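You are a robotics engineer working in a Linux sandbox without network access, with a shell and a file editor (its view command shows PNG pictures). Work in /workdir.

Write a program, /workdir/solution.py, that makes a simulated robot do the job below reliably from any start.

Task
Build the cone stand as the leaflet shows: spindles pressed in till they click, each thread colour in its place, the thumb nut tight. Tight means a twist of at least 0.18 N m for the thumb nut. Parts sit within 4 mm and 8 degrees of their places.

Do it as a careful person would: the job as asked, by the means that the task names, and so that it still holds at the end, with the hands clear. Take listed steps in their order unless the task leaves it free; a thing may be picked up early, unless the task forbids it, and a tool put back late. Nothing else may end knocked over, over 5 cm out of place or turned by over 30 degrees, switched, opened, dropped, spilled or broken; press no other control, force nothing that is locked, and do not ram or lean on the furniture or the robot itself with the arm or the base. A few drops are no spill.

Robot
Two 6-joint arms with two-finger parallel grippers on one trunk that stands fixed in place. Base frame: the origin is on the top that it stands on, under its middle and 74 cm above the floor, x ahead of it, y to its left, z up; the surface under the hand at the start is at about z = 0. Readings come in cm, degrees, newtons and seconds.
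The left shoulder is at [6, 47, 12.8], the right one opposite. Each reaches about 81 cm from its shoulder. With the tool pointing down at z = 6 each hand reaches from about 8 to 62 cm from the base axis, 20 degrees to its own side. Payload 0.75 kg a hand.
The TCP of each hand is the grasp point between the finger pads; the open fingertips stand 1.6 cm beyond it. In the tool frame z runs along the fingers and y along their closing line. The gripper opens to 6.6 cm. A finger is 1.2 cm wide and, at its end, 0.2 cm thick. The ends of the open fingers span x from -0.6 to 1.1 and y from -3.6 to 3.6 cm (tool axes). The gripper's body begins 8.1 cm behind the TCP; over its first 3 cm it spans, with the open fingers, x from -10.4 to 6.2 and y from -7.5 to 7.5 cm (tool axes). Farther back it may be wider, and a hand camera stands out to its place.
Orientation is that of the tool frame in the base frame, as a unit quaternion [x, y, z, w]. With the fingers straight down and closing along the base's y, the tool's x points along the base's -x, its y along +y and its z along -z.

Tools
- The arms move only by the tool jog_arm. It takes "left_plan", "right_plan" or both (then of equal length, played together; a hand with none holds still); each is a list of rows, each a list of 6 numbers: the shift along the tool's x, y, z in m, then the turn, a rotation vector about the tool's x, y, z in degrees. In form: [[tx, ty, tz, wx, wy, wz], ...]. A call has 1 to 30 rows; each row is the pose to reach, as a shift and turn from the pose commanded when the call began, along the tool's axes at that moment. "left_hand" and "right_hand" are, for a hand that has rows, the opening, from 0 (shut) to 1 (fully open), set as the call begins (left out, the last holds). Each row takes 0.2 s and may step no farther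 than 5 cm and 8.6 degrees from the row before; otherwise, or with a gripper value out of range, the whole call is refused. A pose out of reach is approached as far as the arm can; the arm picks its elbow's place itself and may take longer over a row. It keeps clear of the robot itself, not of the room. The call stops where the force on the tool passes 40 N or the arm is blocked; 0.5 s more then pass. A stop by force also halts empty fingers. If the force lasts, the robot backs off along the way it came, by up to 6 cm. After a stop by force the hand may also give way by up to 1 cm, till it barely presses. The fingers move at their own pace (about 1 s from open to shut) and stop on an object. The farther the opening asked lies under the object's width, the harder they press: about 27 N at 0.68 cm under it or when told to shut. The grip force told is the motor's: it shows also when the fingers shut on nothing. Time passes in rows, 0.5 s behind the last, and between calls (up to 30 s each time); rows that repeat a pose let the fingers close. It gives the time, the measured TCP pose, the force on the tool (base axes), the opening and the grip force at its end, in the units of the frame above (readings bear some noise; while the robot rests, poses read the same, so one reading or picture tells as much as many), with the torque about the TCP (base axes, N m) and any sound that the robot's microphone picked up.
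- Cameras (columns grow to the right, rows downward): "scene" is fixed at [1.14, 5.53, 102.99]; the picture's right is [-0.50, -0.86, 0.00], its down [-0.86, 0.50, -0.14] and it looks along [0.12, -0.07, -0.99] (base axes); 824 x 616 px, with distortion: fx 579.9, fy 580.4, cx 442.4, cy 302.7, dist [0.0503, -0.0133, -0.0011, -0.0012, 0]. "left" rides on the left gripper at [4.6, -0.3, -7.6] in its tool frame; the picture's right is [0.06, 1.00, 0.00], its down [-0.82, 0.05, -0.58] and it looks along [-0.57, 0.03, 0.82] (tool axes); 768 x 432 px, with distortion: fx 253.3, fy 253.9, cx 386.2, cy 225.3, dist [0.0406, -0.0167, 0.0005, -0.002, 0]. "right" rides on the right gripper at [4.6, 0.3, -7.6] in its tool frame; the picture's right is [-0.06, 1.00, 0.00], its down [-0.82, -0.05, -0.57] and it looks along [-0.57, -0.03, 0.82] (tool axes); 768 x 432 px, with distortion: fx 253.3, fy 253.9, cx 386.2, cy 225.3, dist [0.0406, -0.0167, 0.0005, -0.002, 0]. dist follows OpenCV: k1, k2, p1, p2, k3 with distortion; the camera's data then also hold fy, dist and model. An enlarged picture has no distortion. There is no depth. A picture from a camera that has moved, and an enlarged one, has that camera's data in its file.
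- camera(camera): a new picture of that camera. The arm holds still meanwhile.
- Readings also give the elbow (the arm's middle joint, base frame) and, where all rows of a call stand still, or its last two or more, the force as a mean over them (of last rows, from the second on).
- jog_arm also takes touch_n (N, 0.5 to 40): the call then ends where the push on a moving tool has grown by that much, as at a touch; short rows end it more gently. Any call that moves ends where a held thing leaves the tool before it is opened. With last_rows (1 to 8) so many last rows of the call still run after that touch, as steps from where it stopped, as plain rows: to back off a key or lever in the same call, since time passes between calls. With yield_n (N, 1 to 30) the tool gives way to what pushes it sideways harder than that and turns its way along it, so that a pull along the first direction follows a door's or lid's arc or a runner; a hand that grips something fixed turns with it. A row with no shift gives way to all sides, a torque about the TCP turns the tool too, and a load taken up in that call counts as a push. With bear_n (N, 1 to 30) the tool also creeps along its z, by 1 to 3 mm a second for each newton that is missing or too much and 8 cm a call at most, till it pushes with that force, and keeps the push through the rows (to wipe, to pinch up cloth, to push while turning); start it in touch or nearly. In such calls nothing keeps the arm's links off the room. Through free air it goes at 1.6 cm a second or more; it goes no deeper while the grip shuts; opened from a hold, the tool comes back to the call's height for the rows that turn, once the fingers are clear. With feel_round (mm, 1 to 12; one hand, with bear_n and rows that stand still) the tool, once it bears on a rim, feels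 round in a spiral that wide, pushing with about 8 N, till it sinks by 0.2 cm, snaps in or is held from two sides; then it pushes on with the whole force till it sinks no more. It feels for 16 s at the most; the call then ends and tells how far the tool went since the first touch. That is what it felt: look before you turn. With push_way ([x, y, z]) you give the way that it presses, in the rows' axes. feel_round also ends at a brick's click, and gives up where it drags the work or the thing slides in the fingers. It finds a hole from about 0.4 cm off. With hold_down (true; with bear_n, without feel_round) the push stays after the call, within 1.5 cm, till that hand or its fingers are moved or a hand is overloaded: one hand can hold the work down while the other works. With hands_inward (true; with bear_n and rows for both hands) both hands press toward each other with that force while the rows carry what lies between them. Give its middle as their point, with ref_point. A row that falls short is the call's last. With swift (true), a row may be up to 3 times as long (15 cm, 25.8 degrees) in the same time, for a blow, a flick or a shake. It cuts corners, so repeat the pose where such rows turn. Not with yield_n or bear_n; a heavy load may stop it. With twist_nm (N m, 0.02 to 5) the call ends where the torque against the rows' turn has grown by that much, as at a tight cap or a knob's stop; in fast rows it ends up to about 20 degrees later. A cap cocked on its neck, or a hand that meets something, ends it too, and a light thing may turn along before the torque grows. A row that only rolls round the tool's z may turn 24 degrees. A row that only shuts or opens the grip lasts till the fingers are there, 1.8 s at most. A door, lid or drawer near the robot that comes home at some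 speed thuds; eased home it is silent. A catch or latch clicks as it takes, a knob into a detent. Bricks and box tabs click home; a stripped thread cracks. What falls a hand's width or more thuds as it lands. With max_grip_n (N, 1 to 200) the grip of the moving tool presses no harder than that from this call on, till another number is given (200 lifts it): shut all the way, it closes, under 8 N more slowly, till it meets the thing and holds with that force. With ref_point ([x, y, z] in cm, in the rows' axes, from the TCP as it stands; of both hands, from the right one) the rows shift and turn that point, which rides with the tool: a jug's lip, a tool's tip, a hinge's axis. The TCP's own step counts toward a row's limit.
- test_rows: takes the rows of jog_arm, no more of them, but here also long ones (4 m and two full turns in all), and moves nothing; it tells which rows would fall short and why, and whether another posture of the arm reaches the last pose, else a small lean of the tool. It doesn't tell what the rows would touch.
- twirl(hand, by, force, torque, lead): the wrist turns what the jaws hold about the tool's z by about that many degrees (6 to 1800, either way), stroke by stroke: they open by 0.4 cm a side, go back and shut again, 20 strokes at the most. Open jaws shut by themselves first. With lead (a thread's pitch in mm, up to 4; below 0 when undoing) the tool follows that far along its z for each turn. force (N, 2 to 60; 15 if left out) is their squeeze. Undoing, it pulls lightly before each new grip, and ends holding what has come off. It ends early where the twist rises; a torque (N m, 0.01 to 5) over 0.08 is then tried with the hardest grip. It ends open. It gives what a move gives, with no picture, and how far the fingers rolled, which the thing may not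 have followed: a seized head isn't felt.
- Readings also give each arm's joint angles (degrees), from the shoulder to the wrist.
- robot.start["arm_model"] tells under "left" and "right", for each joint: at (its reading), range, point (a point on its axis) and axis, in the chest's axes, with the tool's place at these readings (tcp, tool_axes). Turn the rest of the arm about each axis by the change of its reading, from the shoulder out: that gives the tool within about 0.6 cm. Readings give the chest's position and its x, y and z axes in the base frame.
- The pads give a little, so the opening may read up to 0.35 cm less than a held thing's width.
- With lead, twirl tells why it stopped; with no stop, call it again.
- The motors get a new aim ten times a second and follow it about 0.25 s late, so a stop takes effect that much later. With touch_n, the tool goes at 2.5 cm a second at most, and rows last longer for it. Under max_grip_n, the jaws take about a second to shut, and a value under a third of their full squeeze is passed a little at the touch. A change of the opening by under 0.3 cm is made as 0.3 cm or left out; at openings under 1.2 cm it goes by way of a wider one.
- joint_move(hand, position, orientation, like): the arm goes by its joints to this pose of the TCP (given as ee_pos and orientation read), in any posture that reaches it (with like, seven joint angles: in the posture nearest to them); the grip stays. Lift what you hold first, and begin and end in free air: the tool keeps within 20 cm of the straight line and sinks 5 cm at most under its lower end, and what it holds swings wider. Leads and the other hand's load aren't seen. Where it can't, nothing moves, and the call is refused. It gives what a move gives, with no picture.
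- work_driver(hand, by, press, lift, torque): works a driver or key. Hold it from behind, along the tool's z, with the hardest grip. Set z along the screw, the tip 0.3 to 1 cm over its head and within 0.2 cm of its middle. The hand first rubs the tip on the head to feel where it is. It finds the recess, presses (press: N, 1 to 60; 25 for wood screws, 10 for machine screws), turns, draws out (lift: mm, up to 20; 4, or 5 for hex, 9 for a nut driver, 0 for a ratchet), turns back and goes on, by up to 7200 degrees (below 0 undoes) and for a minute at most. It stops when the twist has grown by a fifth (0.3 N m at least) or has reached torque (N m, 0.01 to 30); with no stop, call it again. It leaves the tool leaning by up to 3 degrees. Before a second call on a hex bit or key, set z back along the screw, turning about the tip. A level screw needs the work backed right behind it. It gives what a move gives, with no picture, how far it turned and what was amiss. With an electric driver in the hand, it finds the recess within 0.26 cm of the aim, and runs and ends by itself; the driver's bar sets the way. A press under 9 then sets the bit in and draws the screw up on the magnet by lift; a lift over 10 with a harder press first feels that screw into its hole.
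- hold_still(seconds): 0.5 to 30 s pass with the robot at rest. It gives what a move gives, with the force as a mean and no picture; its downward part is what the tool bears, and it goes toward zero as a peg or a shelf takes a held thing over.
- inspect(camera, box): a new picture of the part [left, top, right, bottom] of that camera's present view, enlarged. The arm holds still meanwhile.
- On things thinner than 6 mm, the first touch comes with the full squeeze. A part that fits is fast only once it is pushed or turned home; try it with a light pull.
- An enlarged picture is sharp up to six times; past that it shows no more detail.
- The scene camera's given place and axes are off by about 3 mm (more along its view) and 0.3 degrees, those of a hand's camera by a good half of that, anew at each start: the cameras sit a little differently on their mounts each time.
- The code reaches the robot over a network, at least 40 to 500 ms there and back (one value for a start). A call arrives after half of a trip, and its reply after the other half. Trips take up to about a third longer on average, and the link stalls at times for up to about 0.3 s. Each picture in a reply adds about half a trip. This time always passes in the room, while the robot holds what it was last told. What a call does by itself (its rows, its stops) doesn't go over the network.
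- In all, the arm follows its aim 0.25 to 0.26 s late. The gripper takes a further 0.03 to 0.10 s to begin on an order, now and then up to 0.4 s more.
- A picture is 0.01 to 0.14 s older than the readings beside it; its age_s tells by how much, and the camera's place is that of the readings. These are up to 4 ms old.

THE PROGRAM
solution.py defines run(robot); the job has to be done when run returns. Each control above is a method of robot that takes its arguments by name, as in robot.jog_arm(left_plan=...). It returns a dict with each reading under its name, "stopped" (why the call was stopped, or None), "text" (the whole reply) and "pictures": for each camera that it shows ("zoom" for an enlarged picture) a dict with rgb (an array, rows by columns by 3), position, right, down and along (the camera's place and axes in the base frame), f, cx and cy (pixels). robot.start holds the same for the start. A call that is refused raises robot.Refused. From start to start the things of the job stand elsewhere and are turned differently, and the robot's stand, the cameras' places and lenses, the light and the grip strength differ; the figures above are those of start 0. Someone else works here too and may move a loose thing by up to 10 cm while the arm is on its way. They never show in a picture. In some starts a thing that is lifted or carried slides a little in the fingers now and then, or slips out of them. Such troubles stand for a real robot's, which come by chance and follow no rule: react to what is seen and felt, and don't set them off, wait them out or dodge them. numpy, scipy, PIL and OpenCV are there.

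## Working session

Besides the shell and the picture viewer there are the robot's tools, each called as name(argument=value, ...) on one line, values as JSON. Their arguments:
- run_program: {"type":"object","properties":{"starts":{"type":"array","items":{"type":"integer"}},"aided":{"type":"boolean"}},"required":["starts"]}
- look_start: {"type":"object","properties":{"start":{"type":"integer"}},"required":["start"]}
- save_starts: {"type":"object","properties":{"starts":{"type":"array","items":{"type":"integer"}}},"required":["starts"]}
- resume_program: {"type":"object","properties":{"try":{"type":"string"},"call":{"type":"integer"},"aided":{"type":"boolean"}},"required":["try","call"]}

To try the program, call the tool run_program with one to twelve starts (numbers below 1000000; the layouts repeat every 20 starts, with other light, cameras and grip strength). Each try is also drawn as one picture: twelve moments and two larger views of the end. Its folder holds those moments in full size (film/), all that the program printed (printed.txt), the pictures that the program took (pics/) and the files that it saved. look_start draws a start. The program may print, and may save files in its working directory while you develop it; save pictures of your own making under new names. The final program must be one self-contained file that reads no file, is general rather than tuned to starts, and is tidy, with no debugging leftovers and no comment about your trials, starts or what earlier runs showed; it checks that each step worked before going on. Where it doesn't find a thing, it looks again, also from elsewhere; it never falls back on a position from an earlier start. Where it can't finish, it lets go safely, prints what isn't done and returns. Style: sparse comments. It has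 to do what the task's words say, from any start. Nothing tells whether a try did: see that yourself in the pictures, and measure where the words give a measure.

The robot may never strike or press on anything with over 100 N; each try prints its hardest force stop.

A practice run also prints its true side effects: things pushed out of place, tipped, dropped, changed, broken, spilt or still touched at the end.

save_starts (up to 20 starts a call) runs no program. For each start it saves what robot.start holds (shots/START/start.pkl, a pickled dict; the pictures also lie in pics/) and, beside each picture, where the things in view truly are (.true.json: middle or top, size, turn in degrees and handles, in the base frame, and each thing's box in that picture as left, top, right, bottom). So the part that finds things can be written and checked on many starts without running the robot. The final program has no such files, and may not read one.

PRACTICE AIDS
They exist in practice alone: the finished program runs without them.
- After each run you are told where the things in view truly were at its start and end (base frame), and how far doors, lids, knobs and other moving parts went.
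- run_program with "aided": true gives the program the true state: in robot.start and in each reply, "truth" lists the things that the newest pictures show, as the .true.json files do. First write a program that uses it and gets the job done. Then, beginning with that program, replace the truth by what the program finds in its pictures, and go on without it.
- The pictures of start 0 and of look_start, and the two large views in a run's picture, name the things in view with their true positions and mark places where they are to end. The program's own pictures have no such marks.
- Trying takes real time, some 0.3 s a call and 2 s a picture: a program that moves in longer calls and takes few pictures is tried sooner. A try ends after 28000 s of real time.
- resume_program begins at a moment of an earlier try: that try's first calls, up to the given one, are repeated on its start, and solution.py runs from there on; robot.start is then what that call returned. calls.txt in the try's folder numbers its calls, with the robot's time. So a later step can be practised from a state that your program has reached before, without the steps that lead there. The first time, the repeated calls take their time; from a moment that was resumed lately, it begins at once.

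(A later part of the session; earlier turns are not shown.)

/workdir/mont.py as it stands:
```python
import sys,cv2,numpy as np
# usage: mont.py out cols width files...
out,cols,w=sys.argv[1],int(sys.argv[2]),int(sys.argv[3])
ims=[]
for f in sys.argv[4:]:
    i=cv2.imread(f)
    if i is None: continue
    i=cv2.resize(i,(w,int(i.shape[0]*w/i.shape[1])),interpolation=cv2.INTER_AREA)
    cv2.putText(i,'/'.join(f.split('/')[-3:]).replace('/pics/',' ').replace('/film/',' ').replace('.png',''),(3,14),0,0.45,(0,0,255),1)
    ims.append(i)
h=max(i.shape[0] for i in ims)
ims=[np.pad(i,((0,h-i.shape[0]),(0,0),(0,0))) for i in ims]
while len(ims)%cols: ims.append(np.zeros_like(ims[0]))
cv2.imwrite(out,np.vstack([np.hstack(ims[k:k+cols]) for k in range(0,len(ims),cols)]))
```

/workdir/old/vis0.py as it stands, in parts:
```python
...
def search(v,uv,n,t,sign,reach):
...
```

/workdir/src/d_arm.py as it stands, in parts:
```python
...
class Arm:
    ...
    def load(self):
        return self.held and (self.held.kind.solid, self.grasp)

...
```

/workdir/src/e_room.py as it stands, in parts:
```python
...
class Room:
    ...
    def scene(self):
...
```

run_program(starts=[261,263,267,268,270,277,278,279,262,264,272,275], aided=false)

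```text
start 261: the program ran to its end; ended at 1354 s after 712 calls; force stops 0; side effects: none; picture: runs/026_start261/film.png
truly, at the start (base frame, cm): cone stand base middle [31.2, -7.2, 3.3], turned -90.0 degrees; foam pad middle [29.7, 18.5, 1.1], turned 81.0 degrees; cone holder middle [20.8, -33.1, 2.9], turned 18.0 degrees; thread cone middle [29.2, -25.7, 5.4], turned -90.0 degrees; foam pad middle [29.2, 11.3, 1.1], turned -90.0 degrees; cone holder middle [11.6, -23.2, 2.7], turned -89.0 degrees; thread cone middle [37.1, -24.2, 5.4], turned 110.0 degrees; foam pad middle [40.8, 16.1, 1.1], turned -9.0 degrees; cone holder middle [13.4, -29.4, 2.9], turned -24.0 degrees; thread cone middle [32.6, -37.3, 5.4], turned -8.0 degrees; square mast middle [42.7, -6.7, 2.0], turned 45.0 degrees; thread guide bar middle [17.2, -7.2, 1.2], turned 90.0 degrees; steel spindle middle [19.7, 20.3, 5.4], turned 90.0 degrees; steel spindle middle [19.7, 15.5, 5.4], turned 90.0 degrees; steel spindle middle [19.7, 10.7, 5.4], turned 90.0 degrees; thumb nut middle [38.6, 8.4, 1.4], turned 39.0 degrees
truly, at the end (base frame, cm): cone stand base middle [31.2, -7.2, 3.3], turned -91.0 degrees; foam pad middle [29.3, -15.0, 3.1], turned 21.0 degrees; thread cone middle [29.4, 0.5, 8.4], turned -75.0 degrees; foam pad middle [29.5, 0.6, 3.1], turned -75.0 degrees; thread cone middle [29.3, -7.2, 8.4], turned 125.0 degrees; foam pad middle [29.4, -7.2, 3.1], turned -25.0 degrees; thread cone middle [29.2, -15.2, 8.4], turned 22.0 degrees; square mast middle [35.6, -7.3, 14.2], turned -91.0 degrees; thread guide bar middle [32.4, -7.2, 23.6], turned -92.0 degrees; thumb nut middle [35.4, -7.3, 25.1], turned 35.0 degrees; blue toddler t-shirt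 middle [33.9, -55.6, 3.2], its own corners (two of the hem, then the upper outer ends) [[41.8, -55.1, 0.1], [34.6, -56.0, 0.1], [29.0, -45.8, 0.1], [39.4, -63.3, 0.1]], the middle of its top edge [25.5, -53.3, 0.5], 20% lying open; spindle block middle [19.6, 15.6, 1.9], turned -90.0 degrees; binding roll middle [21.2, 72.5, 1.9], turned -90.0 degrees; cone stand board middle [29.2, -7.2, 0.7], turned -90.0 degrees
The cone stand is built.

start 263: the program ran to its end; ended at 105 s after 32 calls; force stops 0; side effects: none; picture: runs/026_start263/film.png
truly, at the start (base frame, cm): cone stand base middle [36.2, -2.2, 3.3], turned -90.0 degrees; foam pad middle [35.9, 26.8, 1.1], turned 155.0 degrees; cone holder middle [28.5, -27.3, 2.9], turned 114.0 degrees; thread cone middle [32.0, -19.3, 5.4], turned -90.0 degrees; foam pad middle [34.9, 17.4, 1.1], turned -77.0 degrees; cone holder middle [11.8, -33.6, 2.3], turned 32.0 degrees; thread cone middle [38.9, -20.8, 5.4], turned 179.0 degrees; foam pad middle [44.5, 31.9, 0.8], turned 93.0 degrees; cone holder middle [31.7, -33.8, 2.9], turned -136.0 degrees; thread cone middle [41.2, -31.6, 5.4], turned 17.0 degrees; square mast middle [47.7, -1.7, 2.0], turned 39.0 degrees; thread guide bar middle [22.2, -2.2, 1.2], turned 90.0 degrees; steel spindle middle [24.7, 25.3, 5.4], turned 90.0 degrees; steel spindle middle [24.7, 20.5, 5.4], turned 90.0 degrees; steel spindle middle [24.7, 15.7, 5.4], turned 90.0 degrees; thumb nut middle [43.2, 16.3, 1.4], turned 90.0 degrees
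truly, at the end (base frame, cm): cone stand base middle [36.2, -2.2, 3.3], turned -90.0 degrees; foam pad middle [35.9, 26.8, 1.1], turned 155.0 degrees; cone holder middle [28.5, -27.3, 2.9], turned 114.0 degrees; thread cone middle [32.0, -19.3, 5.4], turned -90.0 degrees; foam pad middle [34.9, 17.4, 1.1], turned -77.0 degrees; cone holder middle [11.8, -33.6, 2.3], turned 32.0 degrees; thread cone middle [38.9, -20.8, 5.4], turned 179.0 degrees; foam pad middle [44.5, 31.9, 0.8], turned 93.0 degrees; cone holder middle [31.7, -33.8, 2.9], turned -136.0 degrees; thread cone middle [41.2, -31.6, 5.4], turned 17.0 degrees; square mast middle [47.7, -1.7, 2.0], turned 39.0 degrees; thread guide bar middle [22.2, -2.2, 1.2], turned 90.0 degrees; steel spindle middle [24.7, 20.5, 5.4], turned 90.0 degrees; steel spindle middle [24.7, 15.7, 5.4], turned 90.0 degrees; thumb nut middle [43.2, 16.3, 1.4], turned 90.0 degrees; blue toddler t-shirt middle [38.9, -50.6, 3.2], its own corners (two of the hem, then the upper outer ends) [[46.8, -50.1, 0.1], [39.6, -51.0, 0.1], [34.0, -40.8, 0.1], [44.4, -58.3, 0.1]], the middle of its top edge [30.5, -48.3, 0.5], 20% lying open
Stopped: the left camera does not find the base. Not done: spindles, foam pads, cone holders, cones, mast, guide bar, thumb nut.

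start 267: the program ran to its end; ended at 1326 s after 717 calls; force stops 0; side effects: none; picture: runs/026_start267/film.png
truly, at the start (base frame, cm): cone stand base middle [25.7, -2.5, 3.3], turned -89.0 degrees; foam pad middle [24.4, 26.1, 1.1], turned -72.0 degrees; cone holder middle [6.1, -22.2, 2.6], turned -13.0 degrees; thread cone middle [27.2, -19.6, 5.4], turned 4.0 degrees; foam pad middle [23.4, 16.0, 1.1], turned -89.0 degrees; cone holder middle [13.4, -21.3, 2.9], turned 55.0 degrees; thread cone middle [34.0, -23.8, 5.4], turned -89.0 degrees; foam pad middle [37.8, 24.9, 1.1], turned -93.0 degrees; cone holder middle [11.0, -32.1, 2.9], turned 89.0 degrees; thread cone middle [25.5, -35.8, 5.2], turned -22.0 degrees; square mast middle [37.2, -1.8, 2.0], turned 45.0 degrees; thread guide bar middle [11.7, -2.7, 1.2], turned 91.0 degrees; steel spindle middle [13.7, 24.9, 5.4], turned 91.0 degrees; steel spindle middle [13.8, 20.1, 5.4], turned 91.0 degrees; steel spindle middle [13.9, 15.3, 5.4], turned 91.0 degrees; thumb nut middle [35.5, 13.4, 1.4], turned 170.0 degrees
truly, at the end (base frame, cm): cone stand base middle [25.6, -2.5, 3.3], turned -89.0 degrees; foam pad middle [23.6, 5.4, 3.1], turned -72.0 degrees; thread cone middle [23.5, 5.4, 8.4], turned 32.0 degrees; foam pad middle [23.7, -2.5, 3.1], turned -75.0 degrees; thread cone middle [23.7, -2.7, 8.4], turned -58.0 degrees; foam pad middle [23.9, -10.3, 3.1], turned -136.0 degrees; thread cone middle [24.0, -10.4, 8.4], turned 23.0 degrees; square mast middle [30.1, -2.4, 14.2], turned -90.0 degrees; thread guide bar middle [27.0, -2.3, 23.7], turned -92.0 degrees; thumb nut middle [29.9, -2.4, 25.0], turned 156.0 degrees; blue toddler t-shirt middle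 [28.9, -50.6, 3.2], its own corners (two of the hem, then the upper outer ends) [[36.8, -50.2, 0.1], [29.6, -51.0, 0.1], [24.0, -40.8, 0.1], [34.4, -58.3, 0.1]], the middle of its top edge [20.5, -48.3, 0.5], 20% lying open; spindle block middle [13.7, 20.1, 1.9], turned -89.0 degrees
The cone stand is built.

start 268: the program ran to its end; ended at 1341 s after 714 calls; force stops 0; side effects: none; picture: runs/026_start268/film.png
truly, at the start (base frame, cm): cone stand base middle [26.4, -2.4, 3.3], turned -90.0 degrees; foam pad middle [22.9, 31.3, 0.9], turned 24.0 degrees; cone holder middle [15.4, -15.6, 2.9], turned 23.0 degrees; thread cone middle [24.4, -20.9, 5.4], turned -90.0 degrees; foam pad middle [25.9, 15.3, 1.1], turned -49.0 degrees; cone holder middle [9.4, -30.2, 2.9], turned -137.0 degrees; thread cone middle [32.7, -20.1, 5.4], turned 12.0 degrees; foam pad middle [34.2, 31.3, 0.9], turned 91.0 degrees; cone holder middle [19.9, -28.2, 2.9], turned 83.0 degrees; thread cone middle [36.0, -31.6, 5.4], turned -45.0 degrees; square mast middle [37.9, -1.9, 2.0], turned 34.0 degrees; thread guide bar middle [12.4, -2.4, 1.2], turned 90.0 degrees; steel spindle middle [14.8, 25.1, 5.4], turned 90.0 degrees; steel spindle middle [14.8, 20.3, 5.4], turned 90.0 degrees; steel spindle middle [14.8, 15.5, 5.4], turned 90.0 degrees; thumb nut middle [34.5, 20.1, 1.4], turned 47.0 degrees
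truly, at the end (base frame, cm): cone stand base middle [26.3, -2.3, 3.3], turned -90.0 degrees; foam pad middle [24.4, 5.5, 3.1], turned 52.0 degrees; thread cone middle [24.5, 5.6, 8.4], turned -77.0 degrees; foam pad middle [24.5, -2.3, 3.1], turned -59.0 degrees; thread cone middle [24.5, -2.4, 8.4], turned 34.0 degrees; foam pad middle [24.5, -10.1, 3.1], turned 106.0 degrees; thread cone middle [24.3, -10.3, 8.4], turned -10.0 degrees; square mast middle [30.7, -2.3, 14.2], turned -90.0 degrees; thread guide bar middle [27.5, -2.3, 23.6], turned -91.0 degrees; thumb nut middle [30.5, -2.3, 25.1], turned -155.0 degrees; blue toddler t-shirt middle [28.9, -50.6, 3.2], its own corners (two of the hem, then the upper outer ends) [[36.8, -50.2, 0.1], [29.6, -51.0, 0.1], [24.0, -40.8, 0.1], [34.4, -58.3, 0.1]], the middle of its top edge [20.5, -48.3, 0.5], 20% lying open; spindle block middle [14.8, 20.3, 1.9], turned -90.0 degrees
The cone stand is built.

start 270: the program ran to its end; ended at 1535 s after 930 calls; force stops 0; side effects: none; picture: runs/026_start270/film.png
truly, at the start (base frame, cm): cone stand base middle [36.4, -0.2, 3.3], turned -93.0 degrees; foam pad middle [50.5, 26.5, 1.1], turned -163.0 degrees; cone holder middle [26.7, -23.4, 2.9], turned -25.0 degrees; thread cone middle [34.2, -20.7, 5.4], turned -90.0 degrees; foam pad middle [34.2, 16.3, 1.1], turned -90.0 degrees; cone holder middle [16.1, -19.3, 2.6], turned 92.0 degrees; thread cone middle [44.1, -20.1, 5.4], turned 105.0 degrees; foam pad middle [36.3, 28.1, 1.1], turned 121.0 degrees; cone holder middle [26.0, -31.6, 2.9], turned 72.0 degrees; thread cone middle [37.2, -29.7, 5.4], turned -90.0 degrees; square mast middle [47.7, -1.8, 2.0], turned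 45.0 degrees; thread guide bar middle [22.2, -2.2, 1.2], turned 90.0 degrees; steel spindle middle [24.7, 25.3, 5.4], turned 90.0 degrees; steel spindle middle [24.7, 20.5, 5.4], turned 90.0 degrees; steel spindle middle [24.7, 15.7, 5.4], turned 90.0 degrees; thumb nut middle [49.7, 14.4, 1.4], turned 169.0 degrees
truly, at the end (base frame, cm): cone stand base middle [36.6, 0.2, 3.3], turned -94.0 degrees; foam pad middle [35.3, 8.1, 3.1], turned 177.0 degrees; thread cone middle [35.3, 8.1, 8.4], turned -92.0 degrees; foam pad middle [34.1, -7.5, 3.1], turned -77.0 degrees; thread cone middle [34.8, 0.3, 8.4], turned 115.0 degrees; foam pad middle [34.8, 0.3, 3.1], turned 101.0 degrees; thread cone middle [34.2, -7.3, 8.4], turned -63.0 degrees; square mast middle [41.0, -0.1, 14.2], turned -94.0 degrees; thread guide bar middle [37.8, 0.3, 23.7], turned -95.0 degrees; thumb nut middle [40.8, 0.1, 25.1], turned 138.0 degrees; blue toddler t-shirt middle [38.9, -50.6, 3.2], its own corners (two of the hem, then the upper outer ends) [[46.8, -50.2, 0.1], [39.6, -51.0, 0.1], [34.0, -40.8, 0.1], [44.4, -58.3, 0.1]], the middle of its top edge [30.5, -48.3, 0.5], 20% lying open; spindle block middle [24.4, 20.6, 1.9], turned -89.0 degrees
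The cone stand is built.

start 277: the program ran to its end; ended at 1236 s after 719 calls; force stops 0; side effects: none; picture: runs/026_start277/film.png
truly, at the start (base frame, cm): cone stand base middle [33.7, 2.6, 3.3], turned 88.0 degrees; foam pad middle [27.8, 33.0, 1.1], turned 50.0 degrees; cone holder middle [8.1, -14.9, 2.3], turned 40.0 degrees; thread cone middle [30.8, -14.8, 5.4], turned 56.0 degrees; foam pad middle [29.9, 23.2, 1.1], turned 5.0 degrees; cone holder middle [17.8, -11.9, 2.9], turned 32.0 degrees; thread cone middle [41.3, -18.9, 5.4], turned 0.0 degrees; foam pad middle [38.9, 33.0, 1.1], turned -154.0 degrees; cone holder middle [16.0, -30.6, 2.6], turned 15.0 degrees; thread cone middle [33.2, -28.5, 5.4], turned 16.0 degrees; square mast middle [42.7, 3.2, 2.0], turned 17.0 degrees; thread guide bar middle [17.2, 2.8, 1.2], turned 90.0 degrees; steel spindle middle [19.7, 30.3, 5.4], turned 90.0 degrees; steel spindle middle [19.7, 25.5, 5.4], turned 90.0 degrees; steel spindle middle [19.7, 20.7, 5.4], turned 90.0 degrees; thumb nut middle [36.5, 18.7, 1.4], turned 144.0 degrees
truly, at the end (base frame, cm): cone stand base middle [33.8, 2.5, 3.3], turned 88.0 degrees; foam pad middle [35.8, 10.3, 3.1], turned 31.0 degrees; thread cone middle [35.1, -5.3, 8.4], turned 53.0 degrees; foam pad middle [35.5, 2.5, 3.1], turned 3.0 degrees; thread cone middle [35.5, 2.5, 8.4], turned 12.0 degrees; foam pad middle [35.2, -5.4, 3.1], turned 173.0 degrees; thread cone middle [35.9, 10.3, 8.4], turned 14.0 degrees; square mast middle [29.3, 2.7, 14.2], turned 88.0 degrees; thread guide bar middle [32.5, 2.5, 23.7], turned 86.0 degrees; thumb nut middle [29.5, 2.7, 25.1], turned 102.0 degrees; blue toddler t-shirt middle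 [33.9, -45.6, 3.2], its own corners (two of the hem, then the upper outer ends) [[41.8, -45.2, 0.1], [34.6, -46.0, 0.1], [29.0, -35.8, 0.1], [39.4, -53.3, 0.1]], the middle of its top edge [25.5, -43.3, 0.5], 20% lying open; spindle block middle [19.7, 25.5, 1.9], turned -90.0 degrees
The cone stand is built.

start 278: the program ran to its end; ended at 1375 s after 794 calls; force stops 0; side effects: none; picture: runs/026_start278/film.png
truly, at the start (base frame, cm): cone stand base middle [26.2, -2.2, 3.3], turned -90.0 degrees; foam pad middle [31.0, 31.7, 0.9], turned -32.0 degrees; cone holder middle [-2.9, -9.7, 2.3], turned 78.0 degrees; thread cone middle [26.5, -23.3, 5.4], turned 29.0 degrees; foam pad middle [25.5, 17.1, 1.1], turned -55.0 degrees; cone holder middle [20.5, -31.7, 2.9], turned -66.0 degrees; thread cone middle [37.4, -21.2, 5.4], turned -50.0 degrees; foam pad middle [39.8, 29.4, 1.1], turned 54.0 degrees; cone holder middle [4.1, -24.2, 2.3], turned -22.0 degrees; thread cone middle [30.0, -32.4, 5.4], turned 5.0 degrees; square mast middle [37.7, -1.7, 2.0], turned 28.0 degrees; thread guide bar middle [12.2, -2.2, 1.2], turned 90.0 degrees; steel spindle middle [14.7, 25.3, 5.4], turned 90.0 degrees; steel spindle middle [14.7, 20.5, 5.4], turned 90.0 degrees; steel spindle middle [14.7, 15.7, 5.4], turned 90.0 degrees; thumb nut middle [35.6, 17.3, 1.4], turned 62.0 degrees
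truly, at the end (base frame, cm): cone stand base middle [26.1, -2.2, 3.3], turned -90.0 degrees; foam pad middle [24.3, -10.0, 3.1], turned -49.0 degrees; thread cone middle [24.2, 5.6, 8.4], turned 44.0 degrees; foam pad middle [24.4, -2.2, 3.1], turned -85.0 degrees; thread cone middle [24.3, -2.3, 8.4], turned -35.0 degrees; foam pad middle [24.4, 5.6, 3.1], turned 39.0 degrees; thread cone middle [24.2, -10.1, 8.4], turned 35.0 degrees; square mast middle [30.6, -2.2, 14.2], turned -91.0 degrees; thread guide bar middle [27.5, -2.1, 23.7], turned -93.0 degrees; thumb nut middle [30.5, -2.2, 25.0], turned 59.0 degrees; blue toddler t-shirt middle [28.9, -50.6, 3.2], its own corners (two of the hem, then the upper outer ends) [[36.8, -50.2, 0.1], [29.6, -51.0, 0.1], [24.0, -40.8, 0.1], [34.4, -58.3, 0.1]], the middle of its top edge [20.5, -48.3, 0.5], 20% lying open; spindle block middle [14.6, 20.6, 1.9], turned -90.0 degrees
The cone stand is built.

start 279: the program ran to its end; ended at 1500 s after 838 calls; force stops 0; side effects: none; picture: runs/026_start279/film.png
truly, at the start (base frame, cm): cone stand base middle [33.2, -2.7, 3.3], turned -91.0 degrees; foam pad middle [46.4, 24.3, 1.0], turned -27.0 degrees; cone holder middle [16.0, -22.2, 2.9], turned 57.0 degrees; thread cone middle [32.1, -19.7, 5.4], turned -161.0 degrees; foam pad middle [29.2, 16.3, 1.1], turned -90.0 degrees; cone holder middle [23.5, -26.6, 2.9], turned -74.0 degrees; thread cone middle [43.1, -21.1, 5.4], turned -80.0 degrees; foam pad middle [35.5, 29.9, 1.1], turned -144.0 degrees; cone holder middle [16.7, -32.9, 2.9], turned 153.0 degrees; thread cone middle [30.5, -32.6, 5.4], turned 174.0 degrees; square mast middle [42.7, -1.8, 2.0], turned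 14.0 degrees; thread guide bar middle [17.2, -2.2, 1.2], turned 90.0 degrees; steel spindle middle [19.7, 25.3, 5.4], turned 90.0 degrees; steel spindle middle [19.7, 20.5, 5.4], turned 90.0 degrees; steel spindle middle [19.7, 15.7, 5.4], turned 90.0 degrees; thumb nut middle [35.8, 13.5, 1.4], turned -105.0 degrees
truly, at the end (base frame, cm): cone stand base middle [33.2, -2.8, 3.3], turned -92.0 degrees; foam pad middle [31.6, 5.1, 3.1], turned -74.0 degrees; thread cone middle [31.7, 5.1, 8.4], turned -147.0 degrees; foam pad middle [31.4, -2.7, 3.1], turned -94.0 degrees; thread cone middle [31.3, -2.7, 8.4], turned -52.0 degrees; foam pad middle [31.1, -10.6, 3.1], turned 112.0 degrees; thread cone middle [31.0, -10.6, 8.4], turned -158.0 degrees; square mast middle [37.6, -2.9, 14.2], turned -92.0 degrees; thread guide bar middle [34.4, -2.8, 23.6], turned -93.0 degrees; thumb nut middle [37.4, -2.9, 25.1], turned -147.0 degrees; blue toddler t-shirt middle [33.9, -50.6, 3.2], its own corners (two of the hem, then the upper outer ends) [[41.8, -50.2, 0.1], [34.6, -51.0, 0.1], [29.0, -40.8, 0.1], [39.4, -58.3, 0.1]], the middle of its top edge [25.5, -48.3, 0.5], 20% lying open; spindle block middle [19.5, 20.5, 1.9], turned -90.0 degrees
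The cone stand is built.

start 262: the program ran to its end; ended at 2977 s after 1187 calls; force stops 8, the hardest at 50 N; side effects: none; picture: runs/026_start262/film.png
truly, at the start (base frame, cm): cone stand base middle [24.8, -2.2, 3.3], turned -89.0 degrees; foam pad middle [40.1, 26.5, 0.9], turned 56.0 degrees; cone holder middle [10.5, -32.3, 2.9], turned 33.0 degrees; thread cone middle [23.1, -20.8, 5.4], turned -89.0 degrees; foam pad middle [22.6, 16.2, 1.1], turned -89.0 degrees; cone holder middle [5.2, -24.6, 2.6], turned -87.0 degrees; thread cone middle [33.1, -23.6, 5.4], turned -89.0 degrees; foam pad middle [30.2, 28.5, 1.1], turned 83.0 degrees; cone holder middle [10.5, -16.2, 2.9], turned -50.0 degrees; thread cone middle [27.8, -33.7, 5.4], turned -79.0 degrees; square mast middle [36.3, -1.6, 2.0], turned 38.0 degrees; thread guide bar middle [10.8, -2.4, 1.2], turned 91.0 degrees; steel spindle middle [13.0, 25.1, 5.4], turned 91.0 degrees; steel spindle middle [13.0, 20.3, 5.4], turned 91.0 degrees; steel spindle middle [13.1, 15.5, 5.4], turned 91.0 degrees; thumb nut middle [36.3, 14.2, 1.4], turned 86.0 degrees
truly, at the end (base frame, cm): cone stand base middle [25.9, -2.9, 3.3], turned -84.0 degrees; foam pad middle [25.0, -10.9, 3.1], turned 19.0 degrees; thread cone middle [23.3, 4.8, 8.4], turned -77.0 degrees; foam pad middle [24.1, -3.1, 3.1], turned -98.0 degrees; thread cone middle [24.1, -3.2, 8.4], turned -68.0 degrees; foam pad middle [23.3, 4.8, 3.1], turned 44.0 degrees; thread cone middle [25.0, -11.0, 8.4], turned -44.0 degrees; square mast middle [30.3, -2.5, 14.2], turned -84.0 degrees; thread guide bar middle [27.1, -2.9, 23.7], turned -86.0 degrees; thumb nut middle [30.1, -2.7, 25.1],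 turned 18.0 degrees; blue toddler t-shirt middle [28.9, -50.6, 3.2], its own corners (two of the hem, then the upper outer ends) [[36.8, -50.2, 0.1], [29.6, -51.0, 0.1], [24.0, -40.8, 0.1], [34.4, -58.3, 0.1]], the middle of its top edge [20.5, -48.3, 0.5], 20% lying open; spindle block middle [13.3, 20.7, 1.9], turned -90.0 degrees; cone stand leaflet middle [52.3, -10.6, 13.3], turned -88.0 degrees
The cone stand is built.

start 264: the program ran to its end; ended at 1258 s after 724 calls; force stops 0; side effects: none; picture: runs/026_start264/film.png
truly, at the start (base frame, cm): cone stand base middle [35.2, 2.1, 3.3], turned -91.0 degrees; foam pad middle [32.3, 30.7, 1.1], turned 76.0 degrees; cone holder middle [15.1, -16.9, 2.6], turned 128.0 degrees; thread cone middle [32.6, -15.4, 5.4], turned -101.0 degrees; foam pad middle [34.9, 20.0, 1.1], turned -70.0 degrees; cone holder middle [23.4, -10.8, 2.9], turned -103.0 degrees; thread cone middle [42.9, -19.5, 5.4], turned -91.0 degrees; foam pad middle [45.5, 29.3, 1.1], turned 145.0 degrees; cone holder middle [24.3, -27.2, 2.9], turned 57.0 degrees; thread cone middle [45.5, -26.8, 5.4], turned 98.0 degrees; square mast middle [46.7, 2.4, 2.0], turned 31.0 degrees; thread guide bar middle [21.2, 2.3, 1.2], turned 89.0 degrees; steel spindle middle [24.0, 29.8, 5.4], turned 89.0 degrees; steel spindle middle [23.9, 25.0, 5.4], turned 89.0 degrees; steel spindle middle [23.9, 20.2, 5.4], turned 89.0 degrees; thumb nut middle [45.2, 21.4, 1.4], turned -26.0 degrees
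truly, at the end (base frame, cm): cone stand base middle [35.2, 2.1, 3.3], turned -91.0 degrees; foam pad middle [33.3, -5.7, 3.1], turned 14.0 degrees; thread cone middle [33.5, 10.2, 8.4], turned -72.0 degrees; foam pad middle [33.3, 2.2, 3.1], turned -71.0 degrees; thread cone middle [33.4, 2.2, 8.4], turned -77.0 degrees; foam pad middle [33.4, 10.0, 3.1], turned 132.0 degrees; thread cone middle [33.4, -5.5, 8.4], turned 127.0 degrees; square mast middle [39.6, 2.2, 14.2], turned -91.0 degrees; thread guide bar middle [36.4, 2.4, 23.7], turned -91.0 degrees; thumb nut middle [39.4, 2.4, 25.1], turned -139.0 degrees; blue toddler t-shirt middle [38.9, -45.6, 3.2], its own corners (two of the hem, then the upper outer ends) [[46.8, -45.2, 0.1], [39.6, -46.0, 0.1], [34.0, -35.8, 0.1], [44.4, -53.3, 0.1]], the middle of its top edge [30.5, -43.3, 0.5], 20% lying open; spindle block middle [24.1, 24.9, 1.9], turned -90.0 degrees
The cone stand is built.

start 272: the program ran to its end; ended at 2176 s after 1123 calls; force stops 0; side effects: none; picture: runs/026_start272/film.png
truly, at the start (base frame, cm): cone stand base middle [34.5, -0.5, 3.3], turned -89.0 degrees; foam pad middle [35.7, 30.7, 1.1], turned -164.0 degrees; cone holder middle [16.9, -25.5, 2.9], turned -99.0 degrees; thread cone middle [33.0, -19.1, 5.4], turned -89.0 degrees; foam pad middle [35.0, 20.3, 1.1], turned 150.0 degrees; cone holder middle [24.4, -27.4, 2.9], turned -4.0 degrees; thread cone middle [46.6, -21.3, 5.4], turned -7.0 degrees; foam pad middle [50.8, 26.6, 0.8], turned -63.0 degrees; cone holder middle [17.5, -35.9, 2.3], turned 111.0 degrees; thread cone middle [40.4, -31.6, 5.4], turned 65.0 degrees; square mast middle [46.0, 0.2, 2.0], turned 32.0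 degrees; thread guide bar middle [20.5, -0.9, 1.2], turned 91.0 degrees; steel spindle middle [22.4, 26.7, 5.4], turned 91.0 degrees; steel spindle middle [22.5, 21.9, 5.4], turned 91.0 degrees; steel spindle middle [22.6, 17.1, 5.4], turned 91.0 degrees; thumb nut middle [47.2, 17.4, 1.4], turned -150.0 degrees
truly, at the end (base frame, cm): cone stand base middle [34.4, -0.7, 3.3], turned -89.0 degrees; foam pad middle [32.6, -0.8, 3.1], turned -179.0 degrees; thread cone middle [32.5, 7.1, 8.4], turned -88.0 degrees; foam pad middle [32.4, 7.1, 3.1], turned 151.0 degrees; thread cone middle [32.5, -0.9, 8.4], turned 29.0 degrees; foam pad middle [32.8, -8.5, 3.1], turned -105.0 degrees; thread cone middle [32.9, -8.6, 8.4], turned 92.0 degrees; square mast middle [38.9, -0.7, 14.2], turned -89.0 degrees; thread guide bar middle [35.7, -0.8, 23.7], turned -90.0 degrees; thumb nut middle [38.7, -0.8, 25.1], turned 126.0 degrees; blue toddler t-shirt middle [38.9, -50.6, 3.2], its own corners (two of the hem, then the upper outer ends) [[46.8, -50.2, 0.1], [39.6, -51.0, 0.1], [34.0, -40.8, 0.1], [44.4, -58.3, 0.1]], the middle of its top edge [30.5, -48.3, 0.5], 20% lying open; spindle block middle [22.3, 22.0, 1.9], turned -88.0 degrees
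The cone stand is built.

start 275: the program ran to its end; ended at 1226 s after 700 calls; force stops 0; side effects: none; picture: runs/026_start275/film.png
truly, at the start (base frame, cm): cone stand base middle [26.2, 2.8, 3.3], turned -90.0 degrees; foam pad middle [24.2, 33.0, 1.1], turned -17.0 degrees; cone holder middle [18.7, -26.4, 2.9], turned 92.0 degrees; thread cone middle [26.6, -16.7, 5.4], turned -52.0 degrees; foam pad middle [28.3, 20.4, 1.1], turned -19.0 degrees; cone holder middle [15.5, -12.4, 2.9], turned -156.0 degrees; thread cone middle [36.4, -19.6, 5.4], turned -89.0 degrees; foam pad middle [36.4, 33.2, 1.1], turned 103.0 degrees; cone holder middle [6.7, -15.3, 2.7], turned 180.0 degrees; thread cone middle [28.4, -28.5, 5.4], turned -80.0 degrees; square mast middle [37.7, 3.2, 2.0], turned 32.0 degrees; thread guide bar middle [12.2, 2.8, 1.2], turned 90.0 degrees; steel spindle middle [14.7, 30.3, 5.4], turned 90.0 degrees; steel spindle middle [14.7, 25.5, 5.4], turned 90.0 degrees; steel spindle middle [14.7, 20.7, 5.4], turned 90.0 degrees; thumb nut middle [36.4, 24.3, 1.4], turned -154.0 degrees
truly, at the end (base frame, cm): cone stand base middle [26.2, 2.8, 3.3], turned -90.0 degrees; foam pad middle [24.4, 10.7, 3.1], turned -15.0 degrees; thread cone middle [24.4, 10.8, 8.4], turned -78.0 degrees; foam pad middle [24.4, -4.9, 3.1], turned -38.0 degrees; thread cone middle [24.4, 2.9, 8.4], turned -59.0 degrees; foam pad middle [24.4, 2.9, 3.1], turned 88.0 degrees; thread cone middle [24.4, -4.9, 8.4], turned -64.0 degrees; square mast middle [30.6, 3.0, 14.2], turned -90.0 degrees; thread guide bar middle [27.4, 3.1, 23.7], turned -91.0 degrees; thumb nut middle [30.4, 3.2, 25.1], turned 158.0 degrees; blue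 toddler t-shirt middle [28.9, -45.6, 3.2], its own corners (two of the hem, then the upper outer ends) [[36.8, -45.2, 0.1], [29.6, -46.0, 0.1], [24.0, -35.8, 0.1], [34.4, -53.3, 0.1]], the middle of its top edge [20.5, -43.3, 0.5], 20% lying open; spindle block middle [14.7, 25.6, 1.9], turned -90.0 degrees
The cone stand is built.
```

```bash
cd /workdir; cut -c1-200 runs/026_start263/calls.txt; ls runs/026_start263 runs/026_start263/pics
```

```text
1 3.8 s jog_arm
2 7.2 s jog_arm
3 7.8 s camera
4 23.7 s jog_arm
5 24.1 s camera
6 28.1 s jog_arm
7 28.5 s camera
8 34.7 s jog_arm
9 35.1 s camera
10 37.8 s jog_arm
11 38.2 s camera
12 42.9 s jog_arm
13 44.3 s jog_arm
14 45.6 s jog_arm
15 46.1 s camera
16 61.1 s jog_arm
17 61.5 s camera
18 65.1 s jog_arm
19 65.5 s camera
20 68.3 s jog_arm
21 68.8 s camera
22 73.5 s jog_arm
23 74.9 s jog_arm
24 76.3 s jog_arm
25 76.7 s camera
26 92.5 s jog_arm
27 93.0 s camera
28 96.5 s jog_arm
29 97.0 s camera
30 99.9 s jog_arm
31 100.4 s camera
32 105.1 s jog_arm
runs/026_start263:
calls.txt
film
film.png
pics
printed.txt
solution.py

runs/026_start263/pics:
000_left.json
000_left.png
000_right.json
000_right.png
000_scene.json
000_scene.png
004_scene.json
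004_scene.png
007_left.json
007_left.png
009_left.json
009_left.png
012_left.json
012_left.png
014_left.json
014_left.png
019_scene.json
019_scene.png
022_left.json
022_left.png
024_left.json
024_left.png
027_left.json
027_left.png
032_scene.json
032_scene.png
035_left.json
035_left.png
037_left.json
037_left.png
040_left.json
040_left.png
```

View /workdir/runs/026_start263/film.png

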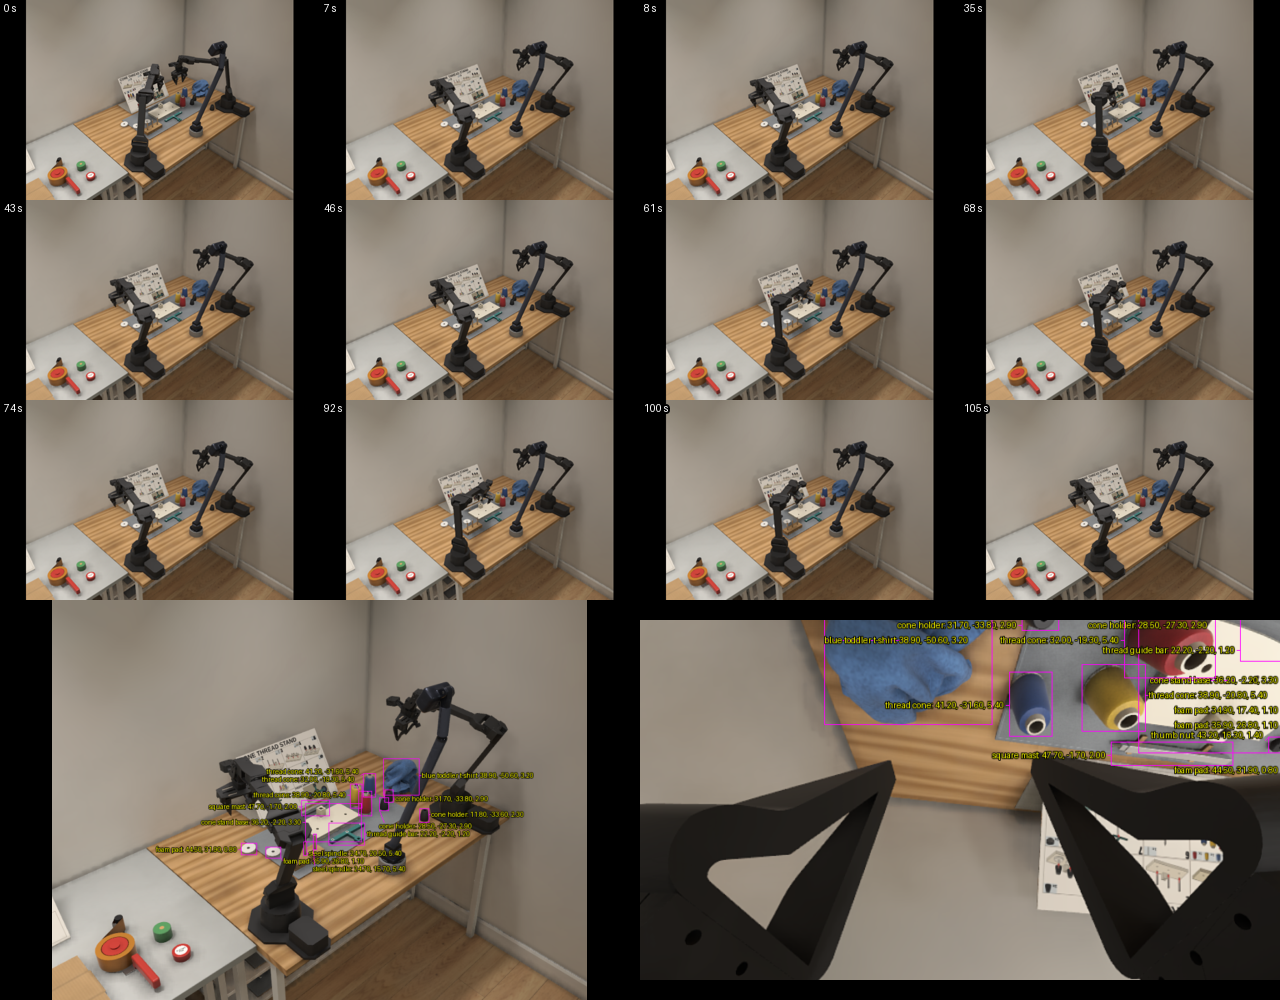

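```bash
cd /workdir; python3 mont.py /tmp/c.png 3 512 runs/026_start263/pics/0{07,09,12,14,22,24,27,35,37,40}_left.png runs/026_start263/pics/004_scene.png; cat runs/026_start263/pics/007_left.json; cat t23.py | head -40; cat src/f_cal.py | sed -n 40,100p
```

```text
{"position": [24.78, 15.6, 26.25], "right": [0.8289, 0.5593, -0.0123], "down": [0.3691, -0.5301, 0.7634], "along": [0.4204, -0.6373, -0.6459], "f": 253.3, "cx": 386.2, "cy": 225.3, "fy": 253.9, "dist": [0.0406, -0.0167, 0.0005, -0.002, 0], "model": "radial", "age_s": 0.031}import sys,pickle,numpy as np
from lib import *
import lib
def load(run,tag):
    class R: start={}
    return dev_load(R,pickle.load(open('runs/%s/state_%s.pkl'%(run,tag),'rb')))
def moves(run):
    f=open('runs/%s/moves.pkl'%run,'rb'); M=[]
    while True:
        try: M.append(pickle.load(f))
        except EOFError: break
    T={round(float(l.split()[1]),1):int(l.split()[0]) for l in open('runs/%s/calls.txt'%run) if l.split()[0].isdigit() and 'jog_arm' in l}
    return {T.get(round(m[-1]['time'],1),-1):m for m in M}
if __name__=='__main__':
    room=load('020_start100','step14'); M=moves('020_start100'); L,R=room.arms
    for c in (744,746,748,749,750):
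        if c not in M: continue
        r=M[c][-1]; L.read(r); R.read(r); print(c,L.u.round(),L.force,R.force)
    for u in M[749][2][::2]:
        print(u.round(), round(room.clearance(R,u,3.9,L.cloud()),1), round(room.clearance(R,u,3.9,room.cloud(but=room.all(NUT))),1), R.tool_at(u)[:3,3].round(1))
            changes, (matched,) = align([(view, edges, lambda D: inv(D[0]) @ M)], [spread * np.repeat((1, 3), 3)], reaches)
            view.T = view.T @ changes[0]
        if share_of([matched]) > share_of([best[1]]):
            best = view.T, matched
        if share_of([best[1]]) > 0.7:
            break
    view.T = best[0]
    return best


def calibrate(room, arm):
    """Learns the joints' offsets from pictures of the base, and gives these."""
    base = room.base
    target = put(base.T, (0, 0, PLATE))
    outward = heading_of(target - arm.shoulder)
    seen, views = [], []

    def misfit(x):
        errors = [x[:6] / 2.5, x[6:] / (0.9, 0.9, 0.3)]
        for u, T, distance in seen:
            error = inv(T) @ pose(x[6:]) @ arm.forward(u + x[:6]) @ arm.mount
            errors += [error[:3, 3] / 0.3, angles(error) / 0.5, (put(error, (0, 0, distance)) - (0, 0, distance)) / 0.15]
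        return np.concatenate(errors)

    for swing, tilt, distance, off_axis in ((0, 15, 30, 22), (55, 10, 25, 18), (0, 42, 27, 16), (-50, 25, 27, 18),
                                            (15, 8, 38, 40), (25, 25, 30, 18), (-25, 15, 32, 25)):
        T = sighting(arm, target, outward + swing * arm.side, tilt, distance, off_axis)
        u = arm.joints_for(T)
        if len(seen) == 5 or not arm.reaches(u) or room.clearance(arm, u, WIDEST, room.cloud(arm)) < 2.5:
            continue
        room.travel(arm, T, WIDEST)
        view = arm.look()
        if not seen:
            fit_fingers(arm, view)
            view.T, view.mount = arm.tool @ arm.mount, arm.mount
        T, matched = find_camera(room, arm, view, base, 8 if len(seen) < 1 else 4)
        DEV.note('cal', arm.name, swing, tilt, matched.mean(), matched.sum(), (T - arm.tool @ arm.mount)[:3, 3], angles(T @ inv(arm.tool @ arm.mount)))  #dev
        if matched.sum() > 45 and matched.mean() > 0.6:
            seen.append((arm.u, T, distance))
            views.append(view)
            x = least_squares(misfit, np.zeros(9), loss='soft_l1').x
            arm.offsets, arm.shift = x[:6], x[6:]
    DEV.note('offsets', arm.name, arm.offsets, arm.shift)  #dev
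    DEV.keep('cal', (arm.name, seen, arm.mount))  #dev
    if len(seen) < 3:
        raise Trouble('the %s camera does not find the base' % arm.name)
    return views
```

View /tmp/c.png

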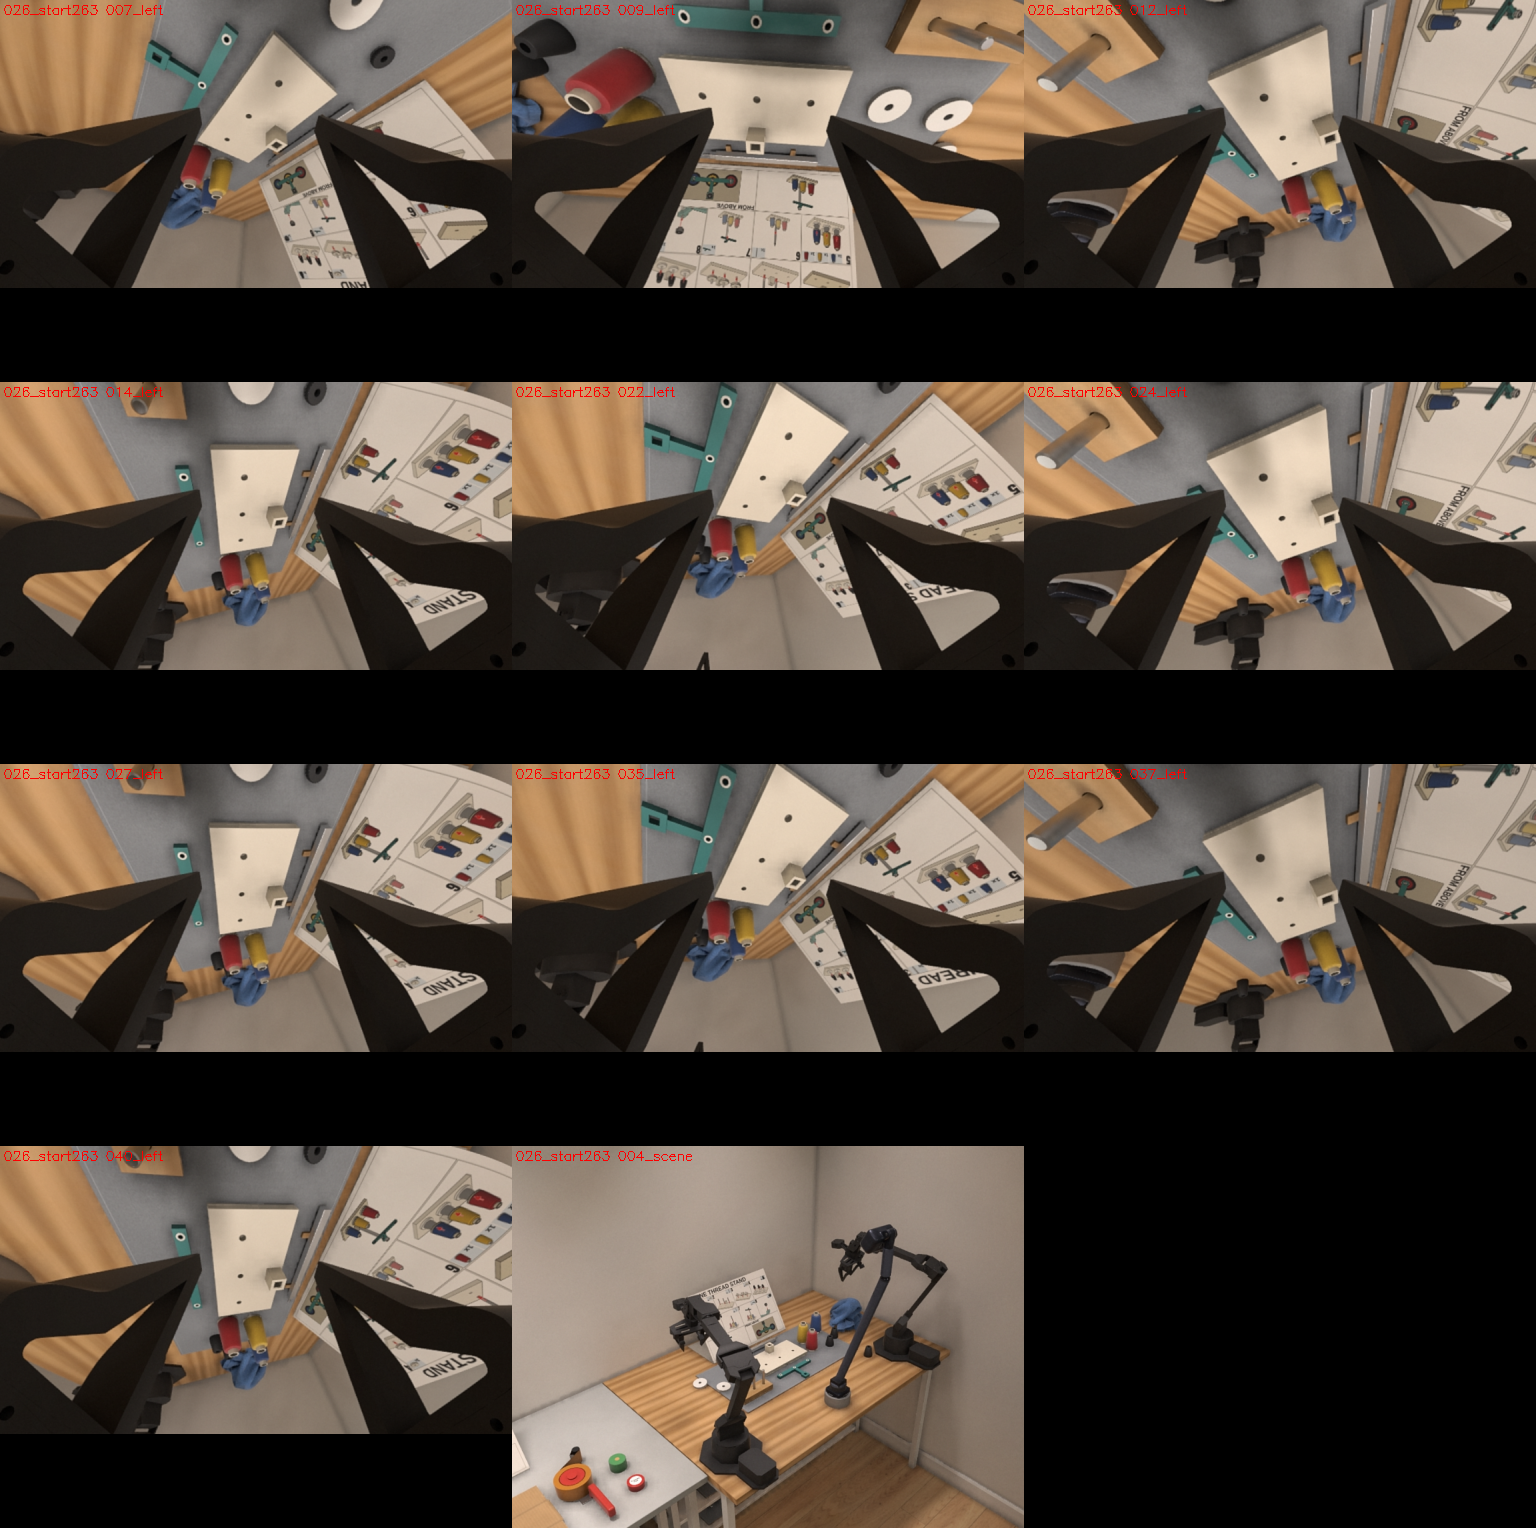

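```bash
cd /workdir; cat runs/026_start263/pics/004_scene.json; echo; python3 - <<'E'
import json,glob,re
seen={}
for f in sorted(glob.glob('runs/*/pics/000_scene.json')+glob.glob('shots/*/pics/*scene.json')):
    d=json.load(open(f)); 
    s=int(re.search(r'(?:start|shots/)(\d+)',f)[1])
    seen[s]=(d['position'],d['along'],d['f'])
for s in sorted(seen,key=lambda s:(s%20,s)):
    p=seen[s]
    if abs(p[0][0])>25 or abs(p[0][1])>25 or s%20==3: print(s%20,s,p)
print(len(seen))
E
```

```text
{"position": [-103.86, 127.63, 127.75], "right": [-0.695, -0.719, 0.0], "down": [-0.3744, 0.3619, -0.8537], "along": [0.6138, -0.5933, -0.5208], "f": 861.2, "cx": 442.4, "cy": 302.7, "fy": 861.8, "dist": [0.0503, -0.0133, -0.0011, -0.0012, 0], "model": "radial", "age_s": 0.058}
2 102 ([-0.69, 26.76, 99.31], [0.1781, -0.2747, -0.9449], 600.9)
2 202 ([-16.99, 49.92, 80.21], [0.3726, -0.5922, -0.7145], 717.8)
2 262 ([-29.53, 48.57, 72.89], [0.5292, -0.5692, -0.6292], 806.1)
3 3 ([3.39, -4.14, 103.45], [0.272, 0.0313, -0.9618], 818.4)
3 103 ([-4.41, 88.88, 96.74], [0.2725, -0.7097, -0.6497], 861.2)
3 223 ([-18.1, -5.24, 133.2], [0.368, 0.0318, -0.9293], 861.2)
3 263 ([-103.86, 127.63, 127.75], [0.6138, -0.5933, -0.5208], 861.2)
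5 245 ([-16.97, 59.09, 118.44], [0.2732, -0.4572, -0.8463], 861.2)
6 246 ([-14.86, 75.85, 104.75], [0.2816, -0.6228, -0.7299], 861.2)
7 107 ([-27.85, 56.86, 62.3], [0.5429, -0.6467, -0.5357], 824.3)
7 227 ([-25.14, -17.32, 133.68], [0.3128, 0.1222, -0.9419], 861.2)
7 267 ([-7.88, -30.92, 99.07], [0.2782, 0.2296, -0.9327], 777.9)
8 8 ([-26.52, 21.07, 132.27], [0.3217, -0.1695, -0.9315], 861.2)
8 208 ([-18.22, 68.19, 115.15], [0.2961, -0.5367, -0.7901], 861.2)
9 109 ([-30.85, 73.59, 101.95], [0.4204, -0.5978, -0.6826], 861.2)
9 249 ([-30.57, 48.41, 71.54], [0.5856, -0.5287, -0.6145], 776.2)
10 270 ([-4.1, 29.34, 131.85], [0.2374, -0.2317, -0.9434], 857.2)
11 111 ([-34.32, -51.88, 70.83], [0.5268, 0.5698, -0.6307], 779.3)
11 211 ([-81.56, 94.49, 107.56], [0.6148, -0.5678, -0.5474], 861.2)
11 251 ([-12.7, -33.2, 134.41], [0.2564, 0.228, -0.9393], 861.2)
12 272 ([13.3, -30.02, 100.72], [0.1049, 0.2977, -0.9489], 626.4)
13 13 ([-12.22, 49.86, 84.18], [0.3629, -0.5532, -0.7498], 695.8)
13 113 ([-37.93, 49.63, 65.2], [0.6247, -0.5589, -0.5453], 861.2)
14 14 ([-22.11, 57.69, 74.3], [0.5291, -0.5678, -0.6306], 785.7)
14 234 ([-44.78, 77.13, 93.39], [0.5567, -0.5559, -0.6173], 861.2)
15 15 ([-17.38, -40.73, 86.42], [0.4269, 0.4416, -0.7892], 852.4)
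15 115 ([-48.66, 80.81, 86.03], [0.5685, -0.6092, -0.5529], 861.2)
15 215 ([-31.36, 78.98, 100.98], [0.4175, -0.6114, -0.6723], 861.2)
15 255 ([-1.92, 55.73, 85.12], [0.239, -0.5531, -0.7981], 716.3)
17 237 ([-31.35, 53.99, 63.19], [0.6088, -0.577, -0.5444], 824.8)
17 277 ([-16.68, -35.78, 86.87], [0.378, 0.4289, -0.8205], 720.4)
18 118 ([-66.05, 140.66, 154.44], [0.4107, -0.6517, -0.6377], 861.2)
18 238 ([-50.62, 120.1, 104.55], [0.4428, -0.719, -0.5358], 861.2)
18 278 ([-41.34, 54.68, 54.1], [0.6803, -0.602, -0.4182], 861.2)
19 19 ([-7.77, 31.51, 129.99], [0.2124, -0.2496, -0.9448], 861.2)
84
```

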